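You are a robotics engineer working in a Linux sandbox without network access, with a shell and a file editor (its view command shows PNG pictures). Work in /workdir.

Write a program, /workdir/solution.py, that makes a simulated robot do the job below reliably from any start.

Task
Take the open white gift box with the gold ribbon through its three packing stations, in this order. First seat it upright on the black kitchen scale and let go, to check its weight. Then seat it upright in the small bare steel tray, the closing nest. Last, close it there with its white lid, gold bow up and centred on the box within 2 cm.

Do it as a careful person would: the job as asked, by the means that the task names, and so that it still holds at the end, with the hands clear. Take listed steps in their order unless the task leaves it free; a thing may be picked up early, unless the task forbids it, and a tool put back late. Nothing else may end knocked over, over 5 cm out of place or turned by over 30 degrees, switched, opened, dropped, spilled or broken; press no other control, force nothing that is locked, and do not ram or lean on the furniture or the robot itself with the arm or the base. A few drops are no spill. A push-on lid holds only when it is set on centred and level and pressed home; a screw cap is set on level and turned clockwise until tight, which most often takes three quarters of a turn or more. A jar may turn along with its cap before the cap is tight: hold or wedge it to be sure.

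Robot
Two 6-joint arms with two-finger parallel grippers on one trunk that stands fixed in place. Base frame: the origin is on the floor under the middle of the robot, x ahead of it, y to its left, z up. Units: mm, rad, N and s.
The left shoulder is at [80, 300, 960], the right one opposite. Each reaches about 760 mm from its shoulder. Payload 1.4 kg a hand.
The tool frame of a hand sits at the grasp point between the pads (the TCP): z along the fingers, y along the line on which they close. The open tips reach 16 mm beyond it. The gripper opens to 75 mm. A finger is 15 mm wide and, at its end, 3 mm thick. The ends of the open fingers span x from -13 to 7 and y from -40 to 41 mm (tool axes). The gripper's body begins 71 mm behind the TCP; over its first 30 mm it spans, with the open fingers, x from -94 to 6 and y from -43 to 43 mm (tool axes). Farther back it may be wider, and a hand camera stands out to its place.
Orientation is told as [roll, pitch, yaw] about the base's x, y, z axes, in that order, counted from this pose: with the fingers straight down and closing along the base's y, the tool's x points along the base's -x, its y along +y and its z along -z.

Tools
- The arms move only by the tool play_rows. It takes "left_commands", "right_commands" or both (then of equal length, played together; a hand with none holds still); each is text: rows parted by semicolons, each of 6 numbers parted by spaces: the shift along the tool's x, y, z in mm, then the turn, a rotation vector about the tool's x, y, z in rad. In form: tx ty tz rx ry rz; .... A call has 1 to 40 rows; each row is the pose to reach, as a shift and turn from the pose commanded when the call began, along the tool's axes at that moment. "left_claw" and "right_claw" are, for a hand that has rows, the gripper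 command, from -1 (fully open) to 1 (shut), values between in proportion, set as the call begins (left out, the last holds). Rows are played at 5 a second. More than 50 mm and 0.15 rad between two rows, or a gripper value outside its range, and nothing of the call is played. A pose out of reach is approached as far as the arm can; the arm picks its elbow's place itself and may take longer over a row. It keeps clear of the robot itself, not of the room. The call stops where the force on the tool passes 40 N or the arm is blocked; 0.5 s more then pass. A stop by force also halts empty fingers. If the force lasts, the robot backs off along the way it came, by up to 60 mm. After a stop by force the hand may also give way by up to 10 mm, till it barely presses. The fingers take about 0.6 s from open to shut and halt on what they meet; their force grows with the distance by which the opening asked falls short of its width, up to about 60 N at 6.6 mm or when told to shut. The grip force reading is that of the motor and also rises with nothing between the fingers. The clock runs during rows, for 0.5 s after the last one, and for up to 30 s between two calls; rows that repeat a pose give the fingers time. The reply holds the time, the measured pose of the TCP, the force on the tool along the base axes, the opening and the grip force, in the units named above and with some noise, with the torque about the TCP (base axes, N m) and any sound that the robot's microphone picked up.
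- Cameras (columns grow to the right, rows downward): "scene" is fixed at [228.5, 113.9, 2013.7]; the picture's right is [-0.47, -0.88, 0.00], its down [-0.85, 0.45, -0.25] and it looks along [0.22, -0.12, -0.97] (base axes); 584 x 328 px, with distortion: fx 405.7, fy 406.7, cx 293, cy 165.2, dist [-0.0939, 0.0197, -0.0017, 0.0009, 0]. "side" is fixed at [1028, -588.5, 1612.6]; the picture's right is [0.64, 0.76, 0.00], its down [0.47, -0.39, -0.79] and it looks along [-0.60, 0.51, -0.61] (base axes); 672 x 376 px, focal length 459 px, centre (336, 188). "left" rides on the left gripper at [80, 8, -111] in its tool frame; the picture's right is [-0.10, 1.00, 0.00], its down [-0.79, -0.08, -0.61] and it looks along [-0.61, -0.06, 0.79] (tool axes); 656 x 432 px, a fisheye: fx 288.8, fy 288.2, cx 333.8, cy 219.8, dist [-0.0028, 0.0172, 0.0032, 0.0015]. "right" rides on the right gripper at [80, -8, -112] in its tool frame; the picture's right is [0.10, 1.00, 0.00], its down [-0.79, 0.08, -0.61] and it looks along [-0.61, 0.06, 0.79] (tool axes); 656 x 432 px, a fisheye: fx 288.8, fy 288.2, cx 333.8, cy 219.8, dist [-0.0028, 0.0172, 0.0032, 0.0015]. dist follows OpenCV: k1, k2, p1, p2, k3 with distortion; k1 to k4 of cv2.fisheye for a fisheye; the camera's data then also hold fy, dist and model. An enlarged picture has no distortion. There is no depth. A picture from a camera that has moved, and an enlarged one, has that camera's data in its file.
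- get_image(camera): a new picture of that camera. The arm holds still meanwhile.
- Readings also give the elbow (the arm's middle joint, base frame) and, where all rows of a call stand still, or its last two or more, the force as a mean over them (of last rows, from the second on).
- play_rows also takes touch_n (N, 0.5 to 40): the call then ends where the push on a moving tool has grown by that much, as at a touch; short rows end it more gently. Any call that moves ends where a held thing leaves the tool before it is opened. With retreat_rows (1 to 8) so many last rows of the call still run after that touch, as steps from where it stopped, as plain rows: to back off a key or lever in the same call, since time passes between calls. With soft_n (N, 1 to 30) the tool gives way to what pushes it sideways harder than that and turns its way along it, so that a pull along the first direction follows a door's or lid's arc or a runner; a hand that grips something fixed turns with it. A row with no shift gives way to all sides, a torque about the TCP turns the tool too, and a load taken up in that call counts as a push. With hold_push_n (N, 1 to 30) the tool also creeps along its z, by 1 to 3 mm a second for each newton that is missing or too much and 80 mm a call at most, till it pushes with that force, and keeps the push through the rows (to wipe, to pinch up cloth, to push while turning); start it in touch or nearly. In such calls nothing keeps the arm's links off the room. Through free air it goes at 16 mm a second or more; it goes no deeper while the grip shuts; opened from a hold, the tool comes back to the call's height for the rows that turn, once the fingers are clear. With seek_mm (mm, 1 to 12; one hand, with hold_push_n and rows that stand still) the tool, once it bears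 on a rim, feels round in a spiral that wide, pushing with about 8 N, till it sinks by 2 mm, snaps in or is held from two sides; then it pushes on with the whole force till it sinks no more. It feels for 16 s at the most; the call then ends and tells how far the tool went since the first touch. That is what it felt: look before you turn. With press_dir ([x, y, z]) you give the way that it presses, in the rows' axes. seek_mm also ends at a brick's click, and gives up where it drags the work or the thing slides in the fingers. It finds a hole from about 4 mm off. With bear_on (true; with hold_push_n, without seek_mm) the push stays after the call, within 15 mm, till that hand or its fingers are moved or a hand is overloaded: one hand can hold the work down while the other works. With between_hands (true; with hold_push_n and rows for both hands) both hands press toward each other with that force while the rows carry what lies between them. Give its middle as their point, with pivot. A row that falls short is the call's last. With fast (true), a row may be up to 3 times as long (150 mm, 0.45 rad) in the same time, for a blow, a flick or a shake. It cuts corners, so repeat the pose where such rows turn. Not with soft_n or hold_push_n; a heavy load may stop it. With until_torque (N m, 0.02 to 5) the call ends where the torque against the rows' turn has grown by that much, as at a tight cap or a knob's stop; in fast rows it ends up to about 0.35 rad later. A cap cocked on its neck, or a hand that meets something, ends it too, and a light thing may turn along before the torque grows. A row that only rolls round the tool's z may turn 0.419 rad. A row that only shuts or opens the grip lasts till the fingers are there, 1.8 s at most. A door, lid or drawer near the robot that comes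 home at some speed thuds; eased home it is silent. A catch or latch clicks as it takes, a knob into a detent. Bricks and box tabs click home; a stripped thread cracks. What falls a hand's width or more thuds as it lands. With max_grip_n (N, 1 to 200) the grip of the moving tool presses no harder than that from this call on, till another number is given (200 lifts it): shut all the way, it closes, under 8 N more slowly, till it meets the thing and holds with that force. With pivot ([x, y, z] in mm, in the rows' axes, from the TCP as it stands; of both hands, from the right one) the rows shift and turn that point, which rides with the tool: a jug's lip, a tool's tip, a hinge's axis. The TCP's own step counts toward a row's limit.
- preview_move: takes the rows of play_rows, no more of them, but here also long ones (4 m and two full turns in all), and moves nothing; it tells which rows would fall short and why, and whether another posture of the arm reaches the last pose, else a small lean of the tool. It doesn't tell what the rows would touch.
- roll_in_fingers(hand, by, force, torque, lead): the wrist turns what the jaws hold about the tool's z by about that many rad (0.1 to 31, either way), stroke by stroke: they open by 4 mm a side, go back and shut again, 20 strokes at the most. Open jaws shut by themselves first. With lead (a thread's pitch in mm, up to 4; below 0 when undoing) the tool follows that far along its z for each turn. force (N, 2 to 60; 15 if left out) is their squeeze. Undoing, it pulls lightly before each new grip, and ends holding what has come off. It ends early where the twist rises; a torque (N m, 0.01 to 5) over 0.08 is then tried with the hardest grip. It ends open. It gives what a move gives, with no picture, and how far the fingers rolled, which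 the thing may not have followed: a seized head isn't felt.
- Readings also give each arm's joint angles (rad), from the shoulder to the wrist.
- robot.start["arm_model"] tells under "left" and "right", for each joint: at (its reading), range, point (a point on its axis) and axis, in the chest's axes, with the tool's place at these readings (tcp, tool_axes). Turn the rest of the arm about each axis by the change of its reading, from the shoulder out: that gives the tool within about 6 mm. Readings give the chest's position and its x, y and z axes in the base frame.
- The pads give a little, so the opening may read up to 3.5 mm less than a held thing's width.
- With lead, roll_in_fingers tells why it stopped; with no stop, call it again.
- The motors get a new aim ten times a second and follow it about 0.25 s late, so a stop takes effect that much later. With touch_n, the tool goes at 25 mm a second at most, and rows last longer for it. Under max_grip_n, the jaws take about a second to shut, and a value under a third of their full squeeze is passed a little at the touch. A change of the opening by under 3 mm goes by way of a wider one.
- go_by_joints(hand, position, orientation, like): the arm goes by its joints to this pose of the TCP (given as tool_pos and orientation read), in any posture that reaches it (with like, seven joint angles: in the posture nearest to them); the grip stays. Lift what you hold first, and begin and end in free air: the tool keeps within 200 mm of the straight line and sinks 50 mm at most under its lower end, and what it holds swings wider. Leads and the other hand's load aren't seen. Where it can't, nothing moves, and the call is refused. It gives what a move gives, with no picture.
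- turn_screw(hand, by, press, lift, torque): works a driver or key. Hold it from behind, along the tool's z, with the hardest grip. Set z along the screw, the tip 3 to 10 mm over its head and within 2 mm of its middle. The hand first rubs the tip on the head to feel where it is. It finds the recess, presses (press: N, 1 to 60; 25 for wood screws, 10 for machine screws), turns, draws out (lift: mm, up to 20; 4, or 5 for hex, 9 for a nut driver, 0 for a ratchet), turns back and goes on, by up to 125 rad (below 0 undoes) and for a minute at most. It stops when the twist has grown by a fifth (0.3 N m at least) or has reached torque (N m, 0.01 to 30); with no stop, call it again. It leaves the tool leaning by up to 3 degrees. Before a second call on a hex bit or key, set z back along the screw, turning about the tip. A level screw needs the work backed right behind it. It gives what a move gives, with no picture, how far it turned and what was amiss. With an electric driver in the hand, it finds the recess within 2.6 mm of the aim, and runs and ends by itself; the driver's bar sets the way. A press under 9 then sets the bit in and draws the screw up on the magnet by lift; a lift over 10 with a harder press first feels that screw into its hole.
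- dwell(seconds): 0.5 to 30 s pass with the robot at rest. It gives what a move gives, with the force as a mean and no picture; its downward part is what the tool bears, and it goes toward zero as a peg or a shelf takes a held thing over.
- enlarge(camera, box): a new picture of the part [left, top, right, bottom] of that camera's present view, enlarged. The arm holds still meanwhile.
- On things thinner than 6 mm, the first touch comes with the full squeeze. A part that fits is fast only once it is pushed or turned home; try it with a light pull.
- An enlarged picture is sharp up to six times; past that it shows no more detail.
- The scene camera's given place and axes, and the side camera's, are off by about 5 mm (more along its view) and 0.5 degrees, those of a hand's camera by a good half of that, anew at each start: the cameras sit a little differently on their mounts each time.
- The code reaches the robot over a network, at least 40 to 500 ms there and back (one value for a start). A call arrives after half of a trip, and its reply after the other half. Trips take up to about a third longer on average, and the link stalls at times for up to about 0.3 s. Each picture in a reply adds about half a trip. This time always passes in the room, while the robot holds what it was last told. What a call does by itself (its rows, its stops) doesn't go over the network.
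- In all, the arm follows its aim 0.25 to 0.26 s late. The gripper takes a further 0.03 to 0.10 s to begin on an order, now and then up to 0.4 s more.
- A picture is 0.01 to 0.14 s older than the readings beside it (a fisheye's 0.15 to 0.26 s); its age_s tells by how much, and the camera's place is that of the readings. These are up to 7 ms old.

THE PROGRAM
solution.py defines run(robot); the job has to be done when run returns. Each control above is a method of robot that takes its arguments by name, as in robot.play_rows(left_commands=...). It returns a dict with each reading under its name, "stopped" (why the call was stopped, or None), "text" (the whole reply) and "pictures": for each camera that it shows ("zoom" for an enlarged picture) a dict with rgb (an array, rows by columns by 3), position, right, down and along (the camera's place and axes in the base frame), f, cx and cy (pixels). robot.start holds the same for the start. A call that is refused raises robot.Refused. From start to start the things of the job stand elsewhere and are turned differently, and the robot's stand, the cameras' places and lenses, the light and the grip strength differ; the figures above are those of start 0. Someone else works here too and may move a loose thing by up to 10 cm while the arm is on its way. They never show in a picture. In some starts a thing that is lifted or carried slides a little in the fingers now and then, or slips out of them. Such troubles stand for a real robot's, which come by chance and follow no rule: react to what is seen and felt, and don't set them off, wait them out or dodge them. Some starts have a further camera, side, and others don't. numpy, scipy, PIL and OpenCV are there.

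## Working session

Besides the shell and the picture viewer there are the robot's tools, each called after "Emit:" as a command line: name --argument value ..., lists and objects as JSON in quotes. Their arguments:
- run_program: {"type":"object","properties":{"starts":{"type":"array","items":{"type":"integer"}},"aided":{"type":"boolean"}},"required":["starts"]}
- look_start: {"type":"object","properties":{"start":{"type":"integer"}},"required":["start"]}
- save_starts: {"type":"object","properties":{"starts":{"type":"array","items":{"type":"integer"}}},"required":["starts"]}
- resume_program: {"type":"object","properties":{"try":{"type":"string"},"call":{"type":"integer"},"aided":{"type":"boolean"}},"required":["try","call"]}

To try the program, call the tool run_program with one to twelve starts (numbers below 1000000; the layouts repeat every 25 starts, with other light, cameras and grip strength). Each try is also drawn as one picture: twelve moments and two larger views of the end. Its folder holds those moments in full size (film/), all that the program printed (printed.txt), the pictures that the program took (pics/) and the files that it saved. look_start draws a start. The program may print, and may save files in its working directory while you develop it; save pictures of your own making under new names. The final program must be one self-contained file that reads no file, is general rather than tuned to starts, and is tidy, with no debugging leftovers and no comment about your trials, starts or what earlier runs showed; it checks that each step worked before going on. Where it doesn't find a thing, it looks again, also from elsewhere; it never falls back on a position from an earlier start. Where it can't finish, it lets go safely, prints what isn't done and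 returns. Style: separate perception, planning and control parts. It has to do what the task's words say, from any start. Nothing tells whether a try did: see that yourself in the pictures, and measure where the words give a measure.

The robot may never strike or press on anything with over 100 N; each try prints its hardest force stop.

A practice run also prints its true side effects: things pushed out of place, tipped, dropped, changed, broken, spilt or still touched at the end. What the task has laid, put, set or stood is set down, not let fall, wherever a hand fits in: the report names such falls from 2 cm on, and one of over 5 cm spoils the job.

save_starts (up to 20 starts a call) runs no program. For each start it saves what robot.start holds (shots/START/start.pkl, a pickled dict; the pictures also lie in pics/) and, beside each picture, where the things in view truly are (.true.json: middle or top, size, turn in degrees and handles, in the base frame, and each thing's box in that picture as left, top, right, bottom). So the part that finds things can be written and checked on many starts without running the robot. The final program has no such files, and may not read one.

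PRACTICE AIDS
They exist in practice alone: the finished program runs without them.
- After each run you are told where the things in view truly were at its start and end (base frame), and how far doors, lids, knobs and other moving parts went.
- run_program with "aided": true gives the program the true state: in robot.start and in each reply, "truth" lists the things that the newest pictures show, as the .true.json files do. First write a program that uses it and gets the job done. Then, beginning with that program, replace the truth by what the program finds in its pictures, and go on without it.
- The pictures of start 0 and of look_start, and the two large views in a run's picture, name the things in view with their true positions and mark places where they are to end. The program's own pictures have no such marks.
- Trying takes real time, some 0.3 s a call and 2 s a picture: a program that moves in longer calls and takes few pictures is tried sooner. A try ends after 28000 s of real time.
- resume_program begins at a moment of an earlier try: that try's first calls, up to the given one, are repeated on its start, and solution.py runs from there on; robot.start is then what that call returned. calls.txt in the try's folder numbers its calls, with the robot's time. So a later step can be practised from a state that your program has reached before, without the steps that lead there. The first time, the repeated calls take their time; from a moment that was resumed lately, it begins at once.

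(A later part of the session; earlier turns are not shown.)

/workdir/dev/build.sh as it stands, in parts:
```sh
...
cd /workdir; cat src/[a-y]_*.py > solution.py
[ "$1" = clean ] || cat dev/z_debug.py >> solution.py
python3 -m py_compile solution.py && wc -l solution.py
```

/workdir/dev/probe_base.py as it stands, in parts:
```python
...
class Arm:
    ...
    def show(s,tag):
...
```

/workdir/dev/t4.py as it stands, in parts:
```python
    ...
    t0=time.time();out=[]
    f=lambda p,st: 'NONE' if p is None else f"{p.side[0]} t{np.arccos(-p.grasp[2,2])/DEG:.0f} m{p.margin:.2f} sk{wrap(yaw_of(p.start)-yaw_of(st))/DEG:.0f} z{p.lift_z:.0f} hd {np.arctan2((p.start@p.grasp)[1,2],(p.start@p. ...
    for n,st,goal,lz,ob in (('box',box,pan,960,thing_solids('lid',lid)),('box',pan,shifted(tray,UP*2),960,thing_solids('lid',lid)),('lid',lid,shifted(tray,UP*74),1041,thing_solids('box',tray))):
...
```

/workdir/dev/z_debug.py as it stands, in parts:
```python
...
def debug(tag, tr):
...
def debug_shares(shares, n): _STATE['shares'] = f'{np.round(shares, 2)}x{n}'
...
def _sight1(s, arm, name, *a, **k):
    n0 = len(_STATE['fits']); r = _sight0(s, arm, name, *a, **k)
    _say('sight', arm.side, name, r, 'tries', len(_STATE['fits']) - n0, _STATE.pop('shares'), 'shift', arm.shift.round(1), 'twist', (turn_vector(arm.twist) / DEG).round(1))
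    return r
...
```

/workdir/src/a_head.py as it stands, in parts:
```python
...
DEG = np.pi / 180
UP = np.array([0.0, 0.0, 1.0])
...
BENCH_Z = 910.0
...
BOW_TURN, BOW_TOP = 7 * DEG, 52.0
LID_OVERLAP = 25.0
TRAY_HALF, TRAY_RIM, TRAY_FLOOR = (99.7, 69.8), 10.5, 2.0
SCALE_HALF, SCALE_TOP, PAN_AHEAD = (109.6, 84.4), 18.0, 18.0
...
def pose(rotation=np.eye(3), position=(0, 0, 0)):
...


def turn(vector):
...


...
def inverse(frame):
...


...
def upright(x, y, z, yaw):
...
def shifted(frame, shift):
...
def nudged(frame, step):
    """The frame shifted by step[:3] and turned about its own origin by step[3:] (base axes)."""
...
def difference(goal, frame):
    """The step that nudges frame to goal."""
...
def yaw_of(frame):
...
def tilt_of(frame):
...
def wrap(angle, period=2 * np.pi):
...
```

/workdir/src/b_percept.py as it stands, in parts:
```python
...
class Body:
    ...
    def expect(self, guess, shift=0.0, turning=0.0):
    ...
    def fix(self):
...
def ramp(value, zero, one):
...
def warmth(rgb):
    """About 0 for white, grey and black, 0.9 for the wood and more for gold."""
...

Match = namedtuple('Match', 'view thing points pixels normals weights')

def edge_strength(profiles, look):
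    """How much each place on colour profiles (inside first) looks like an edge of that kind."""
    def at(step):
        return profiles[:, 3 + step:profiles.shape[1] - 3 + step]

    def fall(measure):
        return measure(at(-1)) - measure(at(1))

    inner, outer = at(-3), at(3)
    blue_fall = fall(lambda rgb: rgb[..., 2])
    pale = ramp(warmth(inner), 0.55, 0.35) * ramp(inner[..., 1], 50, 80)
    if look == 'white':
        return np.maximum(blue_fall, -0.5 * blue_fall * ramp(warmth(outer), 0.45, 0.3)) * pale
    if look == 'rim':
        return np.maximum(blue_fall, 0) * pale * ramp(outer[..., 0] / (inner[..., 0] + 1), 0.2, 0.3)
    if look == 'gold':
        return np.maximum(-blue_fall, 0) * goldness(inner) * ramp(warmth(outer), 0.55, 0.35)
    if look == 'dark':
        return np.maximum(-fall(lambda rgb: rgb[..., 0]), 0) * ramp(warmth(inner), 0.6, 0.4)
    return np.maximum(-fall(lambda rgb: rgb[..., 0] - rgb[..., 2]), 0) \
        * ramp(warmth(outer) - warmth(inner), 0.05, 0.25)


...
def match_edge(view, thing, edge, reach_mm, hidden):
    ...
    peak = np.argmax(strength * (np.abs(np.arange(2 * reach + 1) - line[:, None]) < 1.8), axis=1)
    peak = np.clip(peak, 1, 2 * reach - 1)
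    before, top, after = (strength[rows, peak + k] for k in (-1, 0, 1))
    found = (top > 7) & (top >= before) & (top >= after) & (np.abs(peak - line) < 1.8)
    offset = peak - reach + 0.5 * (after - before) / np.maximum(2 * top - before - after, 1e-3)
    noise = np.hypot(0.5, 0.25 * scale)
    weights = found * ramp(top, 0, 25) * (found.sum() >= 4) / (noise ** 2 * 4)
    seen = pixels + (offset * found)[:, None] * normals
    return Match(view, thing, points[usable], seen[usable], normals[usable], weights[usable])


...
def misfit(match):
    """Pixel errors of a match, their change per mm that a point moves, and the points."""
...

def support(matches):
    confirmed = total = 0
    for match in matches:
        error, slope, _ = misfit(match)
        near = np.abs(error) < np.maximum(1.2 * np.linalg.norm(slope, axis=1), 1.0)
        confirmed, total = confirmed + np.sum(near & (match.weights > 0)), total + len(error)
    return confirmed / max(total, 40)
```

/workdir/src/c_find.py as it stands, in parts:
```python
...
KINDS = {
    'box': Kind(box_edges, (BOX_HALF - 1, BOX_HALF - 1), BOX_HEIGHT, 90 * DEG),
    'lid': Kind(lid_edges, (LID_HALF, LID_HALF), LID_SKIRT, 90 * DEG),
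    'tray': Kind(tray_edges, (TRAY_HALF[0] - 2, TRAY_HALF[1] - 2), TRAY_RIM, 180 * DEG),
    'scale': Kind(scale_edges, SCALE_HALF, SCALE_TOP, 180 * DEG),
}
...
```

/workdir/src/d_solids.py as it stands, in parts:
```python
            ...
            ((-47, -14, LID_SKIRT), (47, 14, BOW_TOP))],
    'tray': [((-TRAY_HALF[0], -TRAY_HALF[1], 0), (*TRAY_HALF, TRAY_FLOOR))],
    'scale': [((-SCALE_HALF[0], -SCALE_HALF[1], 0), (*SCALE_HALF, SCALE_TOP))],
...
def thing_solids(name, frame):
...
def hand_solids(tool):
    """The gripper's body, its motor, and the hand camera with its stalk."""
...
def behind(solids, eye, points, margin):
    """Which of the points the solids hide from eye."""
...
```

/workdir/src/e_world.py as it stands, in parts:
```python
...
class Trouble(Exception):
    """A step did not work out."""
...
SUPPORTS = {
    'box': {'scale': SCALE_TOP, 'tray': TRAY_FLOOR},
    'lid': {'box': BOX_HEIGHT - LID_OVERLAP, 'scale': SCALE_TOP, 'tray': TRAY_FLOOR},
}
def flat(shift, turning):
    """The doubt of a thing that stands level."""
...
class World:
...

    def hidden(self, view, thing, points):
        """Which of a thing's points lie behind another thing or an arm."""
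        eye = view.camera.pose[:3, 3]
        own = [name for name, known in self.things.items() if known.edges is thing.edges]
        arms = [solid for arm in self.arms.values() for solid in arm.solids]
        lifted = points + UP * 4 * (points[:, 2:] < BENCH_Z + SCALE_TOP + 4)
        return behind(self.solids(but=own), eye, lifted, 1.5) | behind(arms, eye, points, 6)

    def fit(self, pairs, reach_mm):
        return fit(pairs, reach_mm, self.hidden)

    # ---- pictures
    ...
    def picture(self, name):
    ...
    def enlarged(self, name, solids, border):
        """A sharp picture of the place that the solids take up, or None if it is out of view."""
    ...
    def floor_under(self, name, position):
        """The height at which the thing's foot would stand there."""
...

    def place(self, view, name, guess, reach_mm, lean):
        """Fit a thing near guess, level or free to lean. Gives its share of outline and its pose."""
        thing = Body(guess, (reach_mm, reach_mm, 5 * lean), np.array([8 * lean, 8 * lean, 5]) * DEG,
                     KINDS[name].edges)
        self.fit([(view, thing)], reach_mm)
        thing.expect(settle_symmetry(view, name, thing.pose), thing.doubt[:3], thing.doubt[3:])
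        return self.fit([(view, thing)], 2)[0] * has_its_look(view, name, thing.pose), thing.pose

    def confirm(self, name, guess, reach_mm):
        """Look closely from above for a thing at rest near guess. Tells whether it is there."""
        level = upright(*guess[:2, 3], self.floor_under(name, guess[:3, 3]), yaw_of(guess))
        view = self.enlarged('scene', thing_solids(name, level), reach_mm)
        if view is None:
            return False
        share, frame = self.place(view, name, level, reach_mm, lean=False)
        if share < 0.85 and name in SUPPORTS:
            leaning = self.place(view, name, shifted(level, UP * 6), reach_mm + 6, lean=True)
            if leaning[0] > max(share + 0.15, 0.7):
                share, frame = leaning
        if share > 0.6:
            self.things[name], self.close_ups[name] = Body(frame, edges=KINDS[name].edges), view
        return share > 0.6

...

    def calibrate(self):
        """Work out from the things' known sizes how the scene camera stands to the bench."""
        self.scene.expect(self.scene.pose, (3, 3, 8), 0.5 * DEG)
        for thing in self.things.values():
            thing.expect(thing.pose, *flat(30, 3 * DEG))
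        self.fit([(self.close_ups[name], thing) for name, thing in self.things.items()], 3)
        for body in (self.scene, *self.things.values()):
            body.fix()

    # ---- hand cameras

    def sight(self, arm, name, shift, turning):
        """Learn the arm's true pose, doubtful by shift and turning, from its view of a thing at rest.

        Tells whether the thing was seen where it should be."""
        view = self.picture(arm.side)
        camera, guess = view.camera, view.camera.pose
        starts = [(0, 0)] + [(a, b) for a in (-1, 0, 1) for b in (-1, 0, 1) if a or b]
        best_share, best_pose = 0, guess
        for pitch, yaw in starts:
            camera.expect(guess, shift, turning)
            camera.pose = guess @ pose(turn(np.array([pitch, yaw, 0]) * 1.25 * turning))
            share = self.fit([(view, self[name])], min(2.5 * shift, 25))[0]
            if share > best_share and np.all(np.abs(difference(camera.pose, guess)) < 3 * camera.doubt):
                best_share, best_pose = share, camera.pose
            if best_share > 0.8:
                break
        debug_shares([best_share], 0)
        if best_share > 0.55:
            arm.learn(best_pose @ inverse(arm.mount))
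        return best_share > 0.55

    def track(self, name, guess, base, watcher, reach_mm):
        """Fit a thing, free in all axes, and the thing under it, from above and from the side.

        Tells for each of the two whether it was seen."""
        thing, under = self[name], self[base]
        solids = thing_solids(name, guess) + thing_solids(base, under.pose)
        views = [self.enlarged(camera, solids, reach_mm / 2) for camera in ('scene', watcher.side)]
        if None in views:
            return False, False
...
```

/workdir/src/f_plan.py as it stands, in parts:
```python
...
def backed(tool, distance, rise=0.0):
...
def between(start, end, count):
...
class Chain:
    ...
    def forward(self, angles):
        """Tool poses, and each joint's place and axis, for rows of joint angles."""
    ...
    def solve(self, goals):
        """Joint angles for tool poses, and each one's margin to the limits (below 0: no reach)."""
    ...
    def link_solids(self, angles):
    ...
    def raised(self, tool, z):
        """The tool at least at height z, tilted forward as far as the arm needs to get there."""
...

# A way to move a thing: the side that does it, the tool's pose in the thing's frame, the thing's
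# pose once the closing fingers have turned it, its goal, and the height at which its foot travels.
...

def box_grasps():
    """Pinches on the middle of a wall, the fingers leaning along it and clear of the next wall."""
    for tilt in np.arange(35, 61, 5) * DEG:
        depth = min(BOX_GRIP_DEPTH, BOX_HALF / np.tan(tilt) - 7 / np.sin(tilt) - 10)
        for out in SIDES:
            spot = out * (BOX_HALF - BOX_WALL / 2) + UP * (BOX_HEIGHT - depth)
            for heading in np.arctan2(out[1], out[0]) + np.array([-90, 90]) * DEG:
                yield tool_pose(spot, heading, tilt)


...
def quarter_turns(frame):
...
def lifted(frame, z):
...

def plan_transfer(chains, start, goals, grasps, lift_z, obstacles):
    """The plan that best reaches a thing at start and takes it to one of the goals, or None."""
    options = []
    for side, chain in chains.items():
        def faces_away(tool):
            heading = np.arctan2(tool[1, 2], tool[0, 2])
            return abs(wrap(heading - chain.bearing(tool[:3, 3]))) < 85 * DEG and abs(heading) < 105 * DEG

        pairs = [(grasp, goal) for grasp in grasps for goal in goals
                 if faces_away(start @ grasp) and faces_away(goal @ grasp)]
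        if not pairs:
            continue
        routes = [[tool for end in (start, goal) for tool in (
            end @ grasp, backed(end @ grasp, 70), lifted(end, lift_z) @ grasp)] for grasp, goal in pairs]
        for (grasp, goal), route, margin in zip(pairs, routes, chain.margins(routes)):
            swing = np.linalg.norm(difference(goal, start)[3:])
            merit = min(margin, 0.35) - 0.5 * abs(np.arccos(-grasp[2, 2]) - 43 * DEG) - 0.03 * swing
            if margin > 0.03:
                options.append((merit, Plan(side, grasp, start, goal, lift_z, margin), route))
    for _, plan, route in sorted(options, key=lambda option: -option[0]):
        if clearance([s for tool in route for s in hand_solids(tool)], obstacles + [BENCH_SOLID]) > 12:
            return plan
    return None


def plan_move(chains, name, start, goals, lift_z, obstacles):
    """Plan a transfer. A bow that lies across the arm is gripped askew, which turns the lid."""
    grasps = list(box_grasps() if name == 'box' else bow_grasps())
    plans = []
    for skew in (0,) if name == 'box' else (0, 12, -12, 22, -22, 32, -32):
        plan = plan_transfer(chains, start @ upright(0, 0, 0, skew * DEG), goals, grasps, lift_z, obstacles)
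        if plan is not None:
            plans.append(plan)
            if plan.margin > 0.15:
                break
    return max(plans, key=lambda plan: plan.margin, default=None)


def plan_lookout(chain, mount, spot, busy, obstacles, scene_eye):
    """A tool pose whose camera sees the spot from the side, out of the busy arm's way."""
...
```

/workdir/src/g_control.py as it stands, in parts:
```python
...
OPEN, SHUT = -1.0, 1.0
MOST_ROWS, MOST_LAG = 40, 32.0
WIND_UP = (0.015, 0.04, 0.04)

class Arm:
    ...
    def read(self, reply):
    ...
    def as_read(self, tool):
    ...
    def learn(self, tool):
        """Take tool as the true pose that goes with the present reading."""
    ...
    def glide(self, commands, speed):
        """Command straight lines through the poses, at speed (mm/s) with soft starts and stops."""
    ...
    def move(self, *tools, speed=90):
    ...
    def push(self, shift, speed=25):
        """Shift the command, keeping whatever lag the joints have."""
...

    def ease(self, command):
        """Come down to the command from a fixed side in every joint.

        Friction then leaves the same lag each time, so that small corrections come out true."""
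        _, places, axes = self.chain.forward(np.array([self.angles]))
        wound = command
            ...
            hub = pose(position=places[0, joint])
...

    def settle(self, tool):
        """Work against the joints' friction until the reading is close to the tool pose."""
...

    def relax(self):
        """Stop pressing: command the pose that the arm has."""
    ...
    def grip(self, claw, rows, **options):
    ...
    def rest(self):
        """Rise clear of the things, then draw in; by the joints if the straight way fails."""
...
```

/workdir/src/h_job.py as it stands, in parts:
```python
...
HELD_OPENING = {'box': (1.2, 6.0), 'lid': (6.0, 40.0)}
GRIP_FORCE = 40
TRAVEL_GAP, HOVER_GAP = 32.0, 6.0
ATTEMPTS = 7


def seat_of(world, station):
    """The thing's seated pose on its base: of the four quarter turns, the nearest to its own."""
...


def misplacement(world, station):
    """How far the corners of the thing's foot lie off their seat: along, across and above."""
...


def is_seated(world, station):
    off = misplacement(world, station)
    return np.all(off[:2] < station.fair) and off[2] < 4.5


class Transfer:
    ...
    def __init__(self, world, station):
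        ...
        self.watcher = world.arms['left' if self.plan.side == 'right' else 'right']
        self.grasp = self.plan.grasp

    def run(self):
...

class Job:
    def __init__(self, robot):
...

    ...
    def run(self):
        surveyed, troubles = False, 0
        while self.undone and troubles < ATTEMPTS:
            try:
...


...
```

```bash
cd /workdir; python3 - <<'EOF'
def sub(path, old, new):
    s=open(path).read(); assert s.count(old)==1,(path,old,s.count(old)); open(path,'w').write(s.replace(old,new))
def cut(path, a, b, new):
    s=open(path).read(); i=s.index(a); j=s.index(b,i) if b else len(s); open(path,'w').write(s[:i]+new+s[j:])
sub('src/a_head.py','LID_OVERLAP = 25.0','LID_OVERLAP = 26.0')
sub('src/a_head.py','(99.7, 69.8), 10.5, 2.0','(99.7, 69.8), 10.5, 4.0')
P='src/b_percept.py'
sub(P,"Match = namedtuple('Match', 'view thing points pixels normals weights')","""# Points of an edge, the pixels where it was found (weight 0: not found), and which of the
# points lie white on white, where an edge may well not show.
Match = namedtuple('Match', 'view thing points pixels normals weights blank')


def paleness(rgb):
    return ramp(warmth(rgb), 0.55, 0.35) * ramp(rgb[..., 1], 50, 80)""")
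sub(P,"""    pale = ramp(warmth(inner), 0.55, 0.35) * ramp(inner[..., 1], 50, 80)
""","")
sub(P,"ramp(warmth(outer), 0.45, 0.3)) * pale","ramp(warmth(outer), 0.45, 0.3)) * paleness(inner)")
sub(P,"np.maximum(blue_fall, 0) * pale * ramp(outer[..., 0] / (inner[..., 0] + 1), 0.2, 0.3)","np.maximum(blue_fall, 0) * paleness(inner)")
sub(P,"""    return Match(view, thing, points[usable], seen[usable], normals[usable], weights[usable])""","""    blank = paleness(profiles[:, [reach, reach + 6]]).min(axis=1) > 0.5
    return Match(view, thing, *(column[usable] for column in (points, seen, normals, weights, blank)))""")
cut(P,"def support(",None,'''def support(matches):
    confirmed = total = 0
    for match in matches:
        error, slope, _ = misfit(match)
        near = (np.abs(error) < np.maximum(1.2 * np.linalg.norm(slope, axis=1), 1.0)) & (match.weights > 0)
        confirmed += near.sum()
        total += len(near) - 0.5 * np.sum(match.blank & ~near)
    return confirmed / max(total, 40)
''')
P='src/d_solids.py'
cut(P,"    'tray': [","    'scale'","""    'tray': [((-TRAY_HALF[0], y - 1, 0), (TRAY_HALF[0], y + 1, TRAY_RIM)) for y in (-69, 69)]
            + [((x - 1, -TRAY_HALF[1], 0), (x + 1, TRAY_HALF[1], TRAY_RIM)) for x in (-99, 99)],
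""")
P='src/e_world.py'
cut(P,"    def hidden(","    def fit(",'''    def hidden(self, view, thing, points):
        """Which of a thing's points lie behind another thing, the bow or an arm."""
        eye = view.camera.pose[:3, 3]
        own = [name for name, kind in KINDS.items() if kind.edges is thing.edges]
        things = self.solids(but=own + ['scale'])
        if own == ['lid']:
            things += thing_solids('lid', thing.pose)[1:]
        arms = [solid for arm in self.arms.values() for solid in arm.solids]
        return behind(things, eye, points, 1.5) | behind(arms, eye, points, 5)

''')
cut(P,"    def calibrate(",None,'''    def calibrate(self):
        """Work out from the things' known sizes how the scene camera stands to the bench."""
        self.scene.expect(self.scene.pose, (3, 3, 8), 0.5 * DEG)
        for name, thing in self.things.items():
            thing.expect(self.stood(name, thing.pose), *flat(30, 3 * DEG))
        self.fit([(self.close_ups[name], thing) for name, thing in self.things.items()], 10)
        for body in (self.scene, *self.things.values()):
            body.fix()

    # ---- hand cameras

    def sight(self, arm, name, shift, turning, landmarks=False):
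        """Learn the arm's true pose, doubtful by shift and turning, from its view of a thing at rest.

        The other things can serve as landmarks, and then a leaning thing's pose is refined too.
        Tells whether the thing was seen where it should be."""
        view, thing = self.picture(arm.side), self[name]
        camera, camera_guess, thing_guess = view.camera, view.camera.pose, thing.pose
        pairs = [(view, thing)] + [(view, t) for t in self.things.values() if landmarks and t is not thing]
        leans = landmarks and tilt_of(thing_guess) > 1e-3
        if leans:
            pairs.append((self.close_ups[name], thing))
        outcomes = []
        for pitch, yaw in [(0, 0)] + [(a, b) for a in (-1, 0, 1) for b in (-1, 0, 1) if a or b]:
            camera.expect(camera_guess, shift, turning)
            camera.pose = camera_guess @ pose(turn(np.array([pitch, yaw, 0]) * 1.25 * turning))
            thing.expect(thing_guess, 8 * leans, 8 * DEG * leans)
            shares = self.fit(pairs, min(2.5 * shift, 25))
            if shares[0] > 0.6 and np.all(np.abs(difference(camera.pose, camera_guess)) < 2.6 * camera.doubt):
                outcomes.append((shares[0] + sum(shares), camera.pose, thing.pose))
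                debug_shares(shares, len(outcomes))
                if shares[0] > 0.78:
                    break
        thing.expect(thing_guess)
        if outcomes:
            _, camera_pose_found, thing_pose = max(outcomes, key=lambda outcome: outcome[0])
            arm.learn(camera_pose_found @ inverse(arm.mount))
            thing.expect(thing_pose)
        return bool(outcomes)

    def track(self, name, guess, base, watcher, reach_mm):
        """Fit a thing, free in all axes, and the base it is meant for, from above and from the side.

        Tells for each of the two whether it was seen."""
        thing, under = self[name], self[base]
        solids = thing_solids(name, guess) + thing_solids(base, under.pose)
        views = [self.enlarged(camera, solids, reach_mm / 2) for camera in ('scene', watcher.side)]
        if None in views:
            return False, False
        camera = views[1].camera
        camera_guess, under_guess = camera.pose, under.pose
        outcomes = []
        for sunk, reach, slid in ((0, reach_mm, 0.7), (12, 14, 0.7), (0, 30, 0.7), (0, 25, 10)):
            camera.expect(camera_guess, 0.5, 0.1 * DEG)
            thing.expect(shifted(guess, -UP * sunk), reach, min(reach, 14) * 0.6 * DEG)
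            under.expect(under_guess, *flat(slid, slid * 0.5 * DEG))
            shares = self.fit([(view, body) for body in (thing, under) for view in views], reach)
            outcomes.append((sum(shares) - 0.05 * len(outcomes), shares, thing.pose, under.pose, camera.pose))
            if min(shares[:2]) > 0.65 and max(shares[2:]) > 0.7:
                break
        _, shares, thing_pose, under_pose, camera_found = max(outcomes, key=lambda outcome: outcome[0])
        debug_shares(shares, len(outcomes))
        seen = shares[0] > 0.3 and shares[1] > 0.5, max(shares[2:]) > 0.58
        thing.expect(thing_pose if seen[0] else guess)
        under.expect(under_pose if seen[1] else under_guess)
        if all(seen):
            watcher.learn(camera_found @ inverse(watcher.mount))
        return seen
''')
sub(P,'''    def place(self, view''','''    def stood(self, name, frame):
        """The pose set level on what lies under it."""
        return upright(*frame[:2, 3], self.floor_under(name, frame[:3, 3]), yaw_of(frame))

    def place(self, view''')
sub(P,"""        level = upright(*guess[:2, 3], self.floor_under(name, guess[:3, 3]), yaw_of(guess))
""","""        level = self.stood(name, guess)
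""")
sub(P,"leans = landmarks and tilt_of(thing_guess) > 1e-3","leans = landmarks and tilt_of(thing_guess) > 1.5 * DEG")

P='src/f_plan.py'
cut(P,"# A way to move a thing","def box_grasps",'''# A way to move a thing: the side that does it, the tool's pose in the thing's frame, the turn that
# the closing fingers give the thing, its goal, and the height at which its foot travels.
Plan = namedtuple('Plan', 'side grasp skew goal lift_z margin')


''')
sub(P,'''def plan_transfer(chains, start, goals, grasps, lift_z, obstacles):
    """The plan that best reaches a thing at start and takes it to one of the goals, or None."""
    options = []''','''def plan_transfer(chains, place, skew, goals, grasps, lift_z, obstacles):
    """The plan that best reaches a thing at its place and takes it to one of the goals, or None."""
    start, options = place @ skew, []''')
sub(P,"Plan(side, grasp, start, goal, lift_z, margin)","Plan(side, grasp, skew, goal, lift_z, margin)")
sub(P,"plan_transfer(chains, start @ upright(0, 0, 0, skew * DEG), goals,","plan_transfer(chains, start, upright(0, 0, 0, skew * DEG), goals,")

P='src/g_control.py'
cut(P,"    def ease(","    def settle(",'''    def hoist(self, *tools, speed):
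        """Move with a load: aim higher by as much as the arm hangs below its command now."""
        sag = max(self.command[2, 3] - self.reading[2, 3], 0)
        self.move(*[shifted(tool, UP * sag) for tool in tools], speed=speed)

    def ease(self, tool, lags):
        """Come down to the tool pose from a fixed side in every joint.

        Friction then leaves much the same lag each time: the mean of the lags met so far is
        allowed for, and the new one is added to them."""
        command = nudged(self.as_read(tool), -np.mean(lags[-4:], axis=0) if lags else np.r_[0, 0, 8, 0, 0, 0])
        _, places, axes = self.chain.forward(np.array([self.angles]))
        wound = command
        for joint, angle in WIND_UP:
            hub = pose(position=places[0, joint])
            wound = hub @ pose(turn(axes[0, joint] * angle)) @ inverse(hub) @ wound
        self.glide([shifted(wound, UP * 28), shifted(command, UP * 14), command], 45)
        lags.append(difference(self.reading, command))

''')
sub(P,"WIND_UP = (0.015, 0.04, 0.04)","WIND_UP = ((5, 0.025), (4, 0.035), (0, 0.016))")

P='src/h_job.py'
sub(P,"TRAVEL_GAP, HOVER_GAP = 32.0, 6.0\nATTEMPTS = 7","TRAVEL_GAP, HOVER_GAP = 34.0, 8.0\nMOST_TROUBLES = 10")
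sub(P,"troubles < ATTEMPTS","troubles < MOST_TROUBLES")
cut(P,"def seat_of(","def misplacement",'''def seat_of(world, station, like=None):
    """The thing's seated pose on its base: the quarter turn nearest to like, or to its own pose."""
    rise = SUPPORTS[station.thing][station.base]
    seat = world[station.base].pose @ upright(station.ahead, 0, rise, 0)
    yaw = yaw_of(world[station.thing].pose if like is None else like)
    return min(quarter_turns(seat), key=lambda option: abs(wrap(yaw_of(option) - yaw)))


''')
sub(P,"off[2] < 4.5","off[2] < 5.5")
cut(P,"        self.grasp = self.plan.grasp\n","class Job",'''        self.grasp, self.origin = self.plan.grasp, start @ self.plan.skew
        self.reaching, self.lags = False, []

    def run(self):
        try:
            self.post_watcher()
            self.pick()
            self.carry()
            self.set_down()
        except Trouble:
            self.put_back()
            raise
        finally:
            self.let_go()
        self.watch(self.world[self.name].pose, 8)
        debug('done', self)
        if not is_seated(self.world, self.station):
            raise Trouble(f'the {self.name} does not sit right on the {self.station.base}')

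    # ---- checks

    def holds(self):
        low, high = HELD_OPENING[self.name]
        return self.holder.claw == SHUT and low < self.holder.opening < high

    def check_grip(self):
        if not self.holds():
            raise Trouble(f'the {self.name} is not in the fingers')

    def check_sight(self, arm, name, shift, turning, landmarks=False):
        if not self.world.sight(arm, name, shift, turning, landmarks):
            raise Trouble(f'the {arm.side} hand does not see the {name} where it was')

    def watch(self, guess, reach_mm, may_be_hidden=False):
        thing_seen, base_seen = self.world.track(self.name, guess, self.station.base, self.watcher, reach_mm)
        if not base_seen:
            raise Trouble(f'the {self.station.base} is not where it was')
        if not thing_seen and not may_be_hidden:
            raise Trouble(f'the {self.name} is not where it should be')

    def watch_held(self, reach_mm, may_be_hidden=False):
        """See where the held thing is, and from that how it now sits in the fingers."""
        self.check_grip()
        self.watch(self.held_pose(), reach_mm, may_be_hidden)
        self.grasp = inverse(self.world[self.name].pose) @ self.holder.tool
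        debug('watch', self)

    def held_pose(self):
        return self.holder.tool @ inverse(self.grasp)

    def height(self):
        return self.world[self.name].pose[2, 3] - seat_of(self.world, self.station)[2, 3]

    # ---- steps

    def way(self, start, end):
        """Tool poses that carry the thing level at its travel height from over start to over end."""
        start, end = lifted(start, self.plan.lift_z), lifted(end, self.plan.lift_z)
        return [frame @ self.grasp for frame in (start, *between(start, end, 3))]

    def post_watcher(self):
        world, goal, chain = self.world, self.plan.goal, self.holder.chain
        tools = self.way(self.origin, goal) + [backed(self.origin @ self.grasp, 110, 25)]
        busy = [solid for tool, angles in zip(tools, chain.solve(tools)[0])
                for solid in hand_solids(tool) + chain.link_solids(angles)]
        lookout = plan_lookout(self.watcher.chain, self.watcher.mount, np.r_[goal[:2, 3], BENCH_Z + 65],
                               busy, world.solids() + thing_solids(self.name, goal), world.scene.pose[:3, 3])
        if lookout is None:
            raise Trouble(f'no hand can watch the {self.station.base}')
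        self.watcher.move(lookout, speed=150)
        self.watcher.grip(OPEN, 2)
        self.check_sight(self.watcher, self.station.base, 15, 4 * DEG, landmarks=True)

    def pick(self):
        """Close in on the thing in three stages, looking after each, and grip it."""
        arm = self.holder
        far = backed(self.origin @ self.grasp, 110, 25)
        arm.move(arm.chain.raised(far, BENCH_Z + 190), far, speed=130)
        self.check_sight(arm, self.name, 15, 4 * DEG, landmarks=True)
        self.origin = self.world[self.name].pose @ self.plan.skew
        goal = self.origin @ self.grasp
        self.reaching = True
        arm.hoist(backed(goal, 55, 10), speed=80)
        self.check_sight(arm, self.name, 5, 1.5 * DEG)
        arm.hoist(shifted(goal, UP * 2), speed=50)
        self.check_sight(arm, self.name, 3, 1 * DEG)
        arm.settle(goal)
        debug('at grasp', self)
        self.grasp = inverse(self.origin) @ arm.tool
        arm.grip(SHUT, 7, max_grip_n=GRIP_FORCE)
        debug('gripped', self)
        self.check_grip()

    def carry(self):
        """Lift the thing, see how it hangs, and take it level to a place high over its seat."""
        arm = self.holder
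        rise = self.plan.lift_z - self.origin[2, 3] + 100 * np.sin(tilt_of(self.origin))
        arm.push(UP * (rise + 6), speed=60)
        self.watch_held(14, may_be_hidden=True)
        seat = seat_of(self.world, self.station, self.plan.goal)
        first, *further = self.way(self.held_pose(), seat)
        arm.hoist(first, *further, speed=80)
        self.check_grip()
        arm.ease(shifted(further[-1], -UP * 10), self.lags)
        self.watch_held(14)

    def align(self):
        """Bring the thing level and just above its seat; each failed try widens the aim a little."""
        for tries in range(10):
            tilt = tilt_of(self.world[self.name].pose)
            off = misplacement(self.world, self.station)[:2]
            low = self.height() < self.station.drop + HOVER_GAP + 7
            if low and max(*(off / self.station.aim), tilt / DEG) < 1 + 0.1 * tries:
                return
            gap = HOVER_GAP + 6 * (off.max() > 7 or tilt > 3 * DEG)
            goal = shifted(seat_of(self.world, self.station), UP * (self.station.drop + gap))
            self.holder.ease(goal @ self.grasp, self.lags)
            self.watch_held(6)
        raise Trouble(f'the {self.name} cannot be lined up with the {self.station.base}')

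    def lower(self):
        """Lower the thing in short steps until it bears on its seat. Tells whether it got there."""
        for _ in range(6):
            before = self.height()
            last = before < 12
            step = before + 5 if last else min(before - 4, 16)
            self.holder.push(-UP * step)
            self.watch_held(5)
            if last:
                return is_seated(self.world, self.station)
            blocked = before - self.height() < step - 6 or tilt_of(self.world[self.name].pose) > 3 * DEG
            if blocked and self.height() > 7:
                break
        return False

    def set_down(self):
        for _ in range(4):
            self.align()
            if self.lower():
                return
            clear = shifted(self.holder.tool, UP * (self.station.drop + 16 - self.height()))
            self.holder.ease(clear, self.lags)
            self.watch_held(8)
        raise Trouble(f'the {self.name} does not go down onto the {self.station.base}')

    def put_back(self):
        """Stand a thing that is still in the fingers where it came from, or else where it is."""
        arm = self.holder
        if self.holds():
            try:
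                arm.hoist(*self.way(self.held_pose(), self.origin), speed=70)
                arm.move(shifted(self.origin @ self.grasp, -UP * 8), speed=30)
            except Trouble:
                if self.holds():
                    down = self.world.stood(self.name, self.held_pose())
                    arm.move(shifted(down @ self.grasp, -UP * 8), speed=30)

    def let_go(self):
        arm = self.holder
        if arm.claw == SHUT:
            arm.relax()
            arm.grip(-0.3, 5)
            arm.claw = OPEN
        if self.reaching:
            arm.move(backed(arm.tool, 50, 30), speed=60)
        arm.rest()


''')
sub('dev/z_debug.py',"_STATE.pop('shares'), 'shift'","_STATE.pop('shares', [np.round(f['result'][0], 2) for f in _STATE['fits'][n0:]]), 'shift'")
sub('dev/t4.py',"sk{wrap(yaw_of(p.start)-yaw_of(st))/DEG:.0f}","sk{yaw_of(p.skew)/DEG:.0f}")
s=open('dev/t4.py').read().replace('p.start','st@p.skew'); open('dev/t4.py','w').write(s)
EOF
dev/build.sh; python3 dev/t4.py | grep -c -E 'NONE|noLK'
```

```text
1469 solution.py
0
```

```bash
cd /workdir; ls; ls src dev runs; wc -l src/*.py solution.py; cat dev/build.sh
```

```text
__pycache__
dev
pics
runs
shots
solution.py
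src
start0
v
dev:
build.sh
kin.py
lags.py
lib.py
meas.py
mont.py
overview.py
probe_base.py
replay.py
t1.py
t2.py
t3.py
t4.py
t5.py
t6.py
z_debug.py

runs:
003_start0
004_start0
005_start0
006_start2
006_start5
007_start5
008_start5
009_start5
009_start6
010_start5
010_start6

src:
a_head.py
b_percept.py
c_find.py
d_solids.py
e_world.py
f_plan.py
g_control.py
h_job.py
    83 src/a_head.py
   297 src/b_percept.py
   103 src/c_find.py
    67 src/d_solids.py
   194 src/e_world.py
   207 src/f_plan.py
   147 src/g_control.py
   291 src/h_job.py
  1469 solution.py
  2858 total
#!/bin/bash
cd /workdir; cat src/[a-y]_*.py > solution.py
[ "$1" = clean ] || cat dev/z_debug.py >> solution.py
python3 -m py_compile solution.py && wc -l solution.py
```

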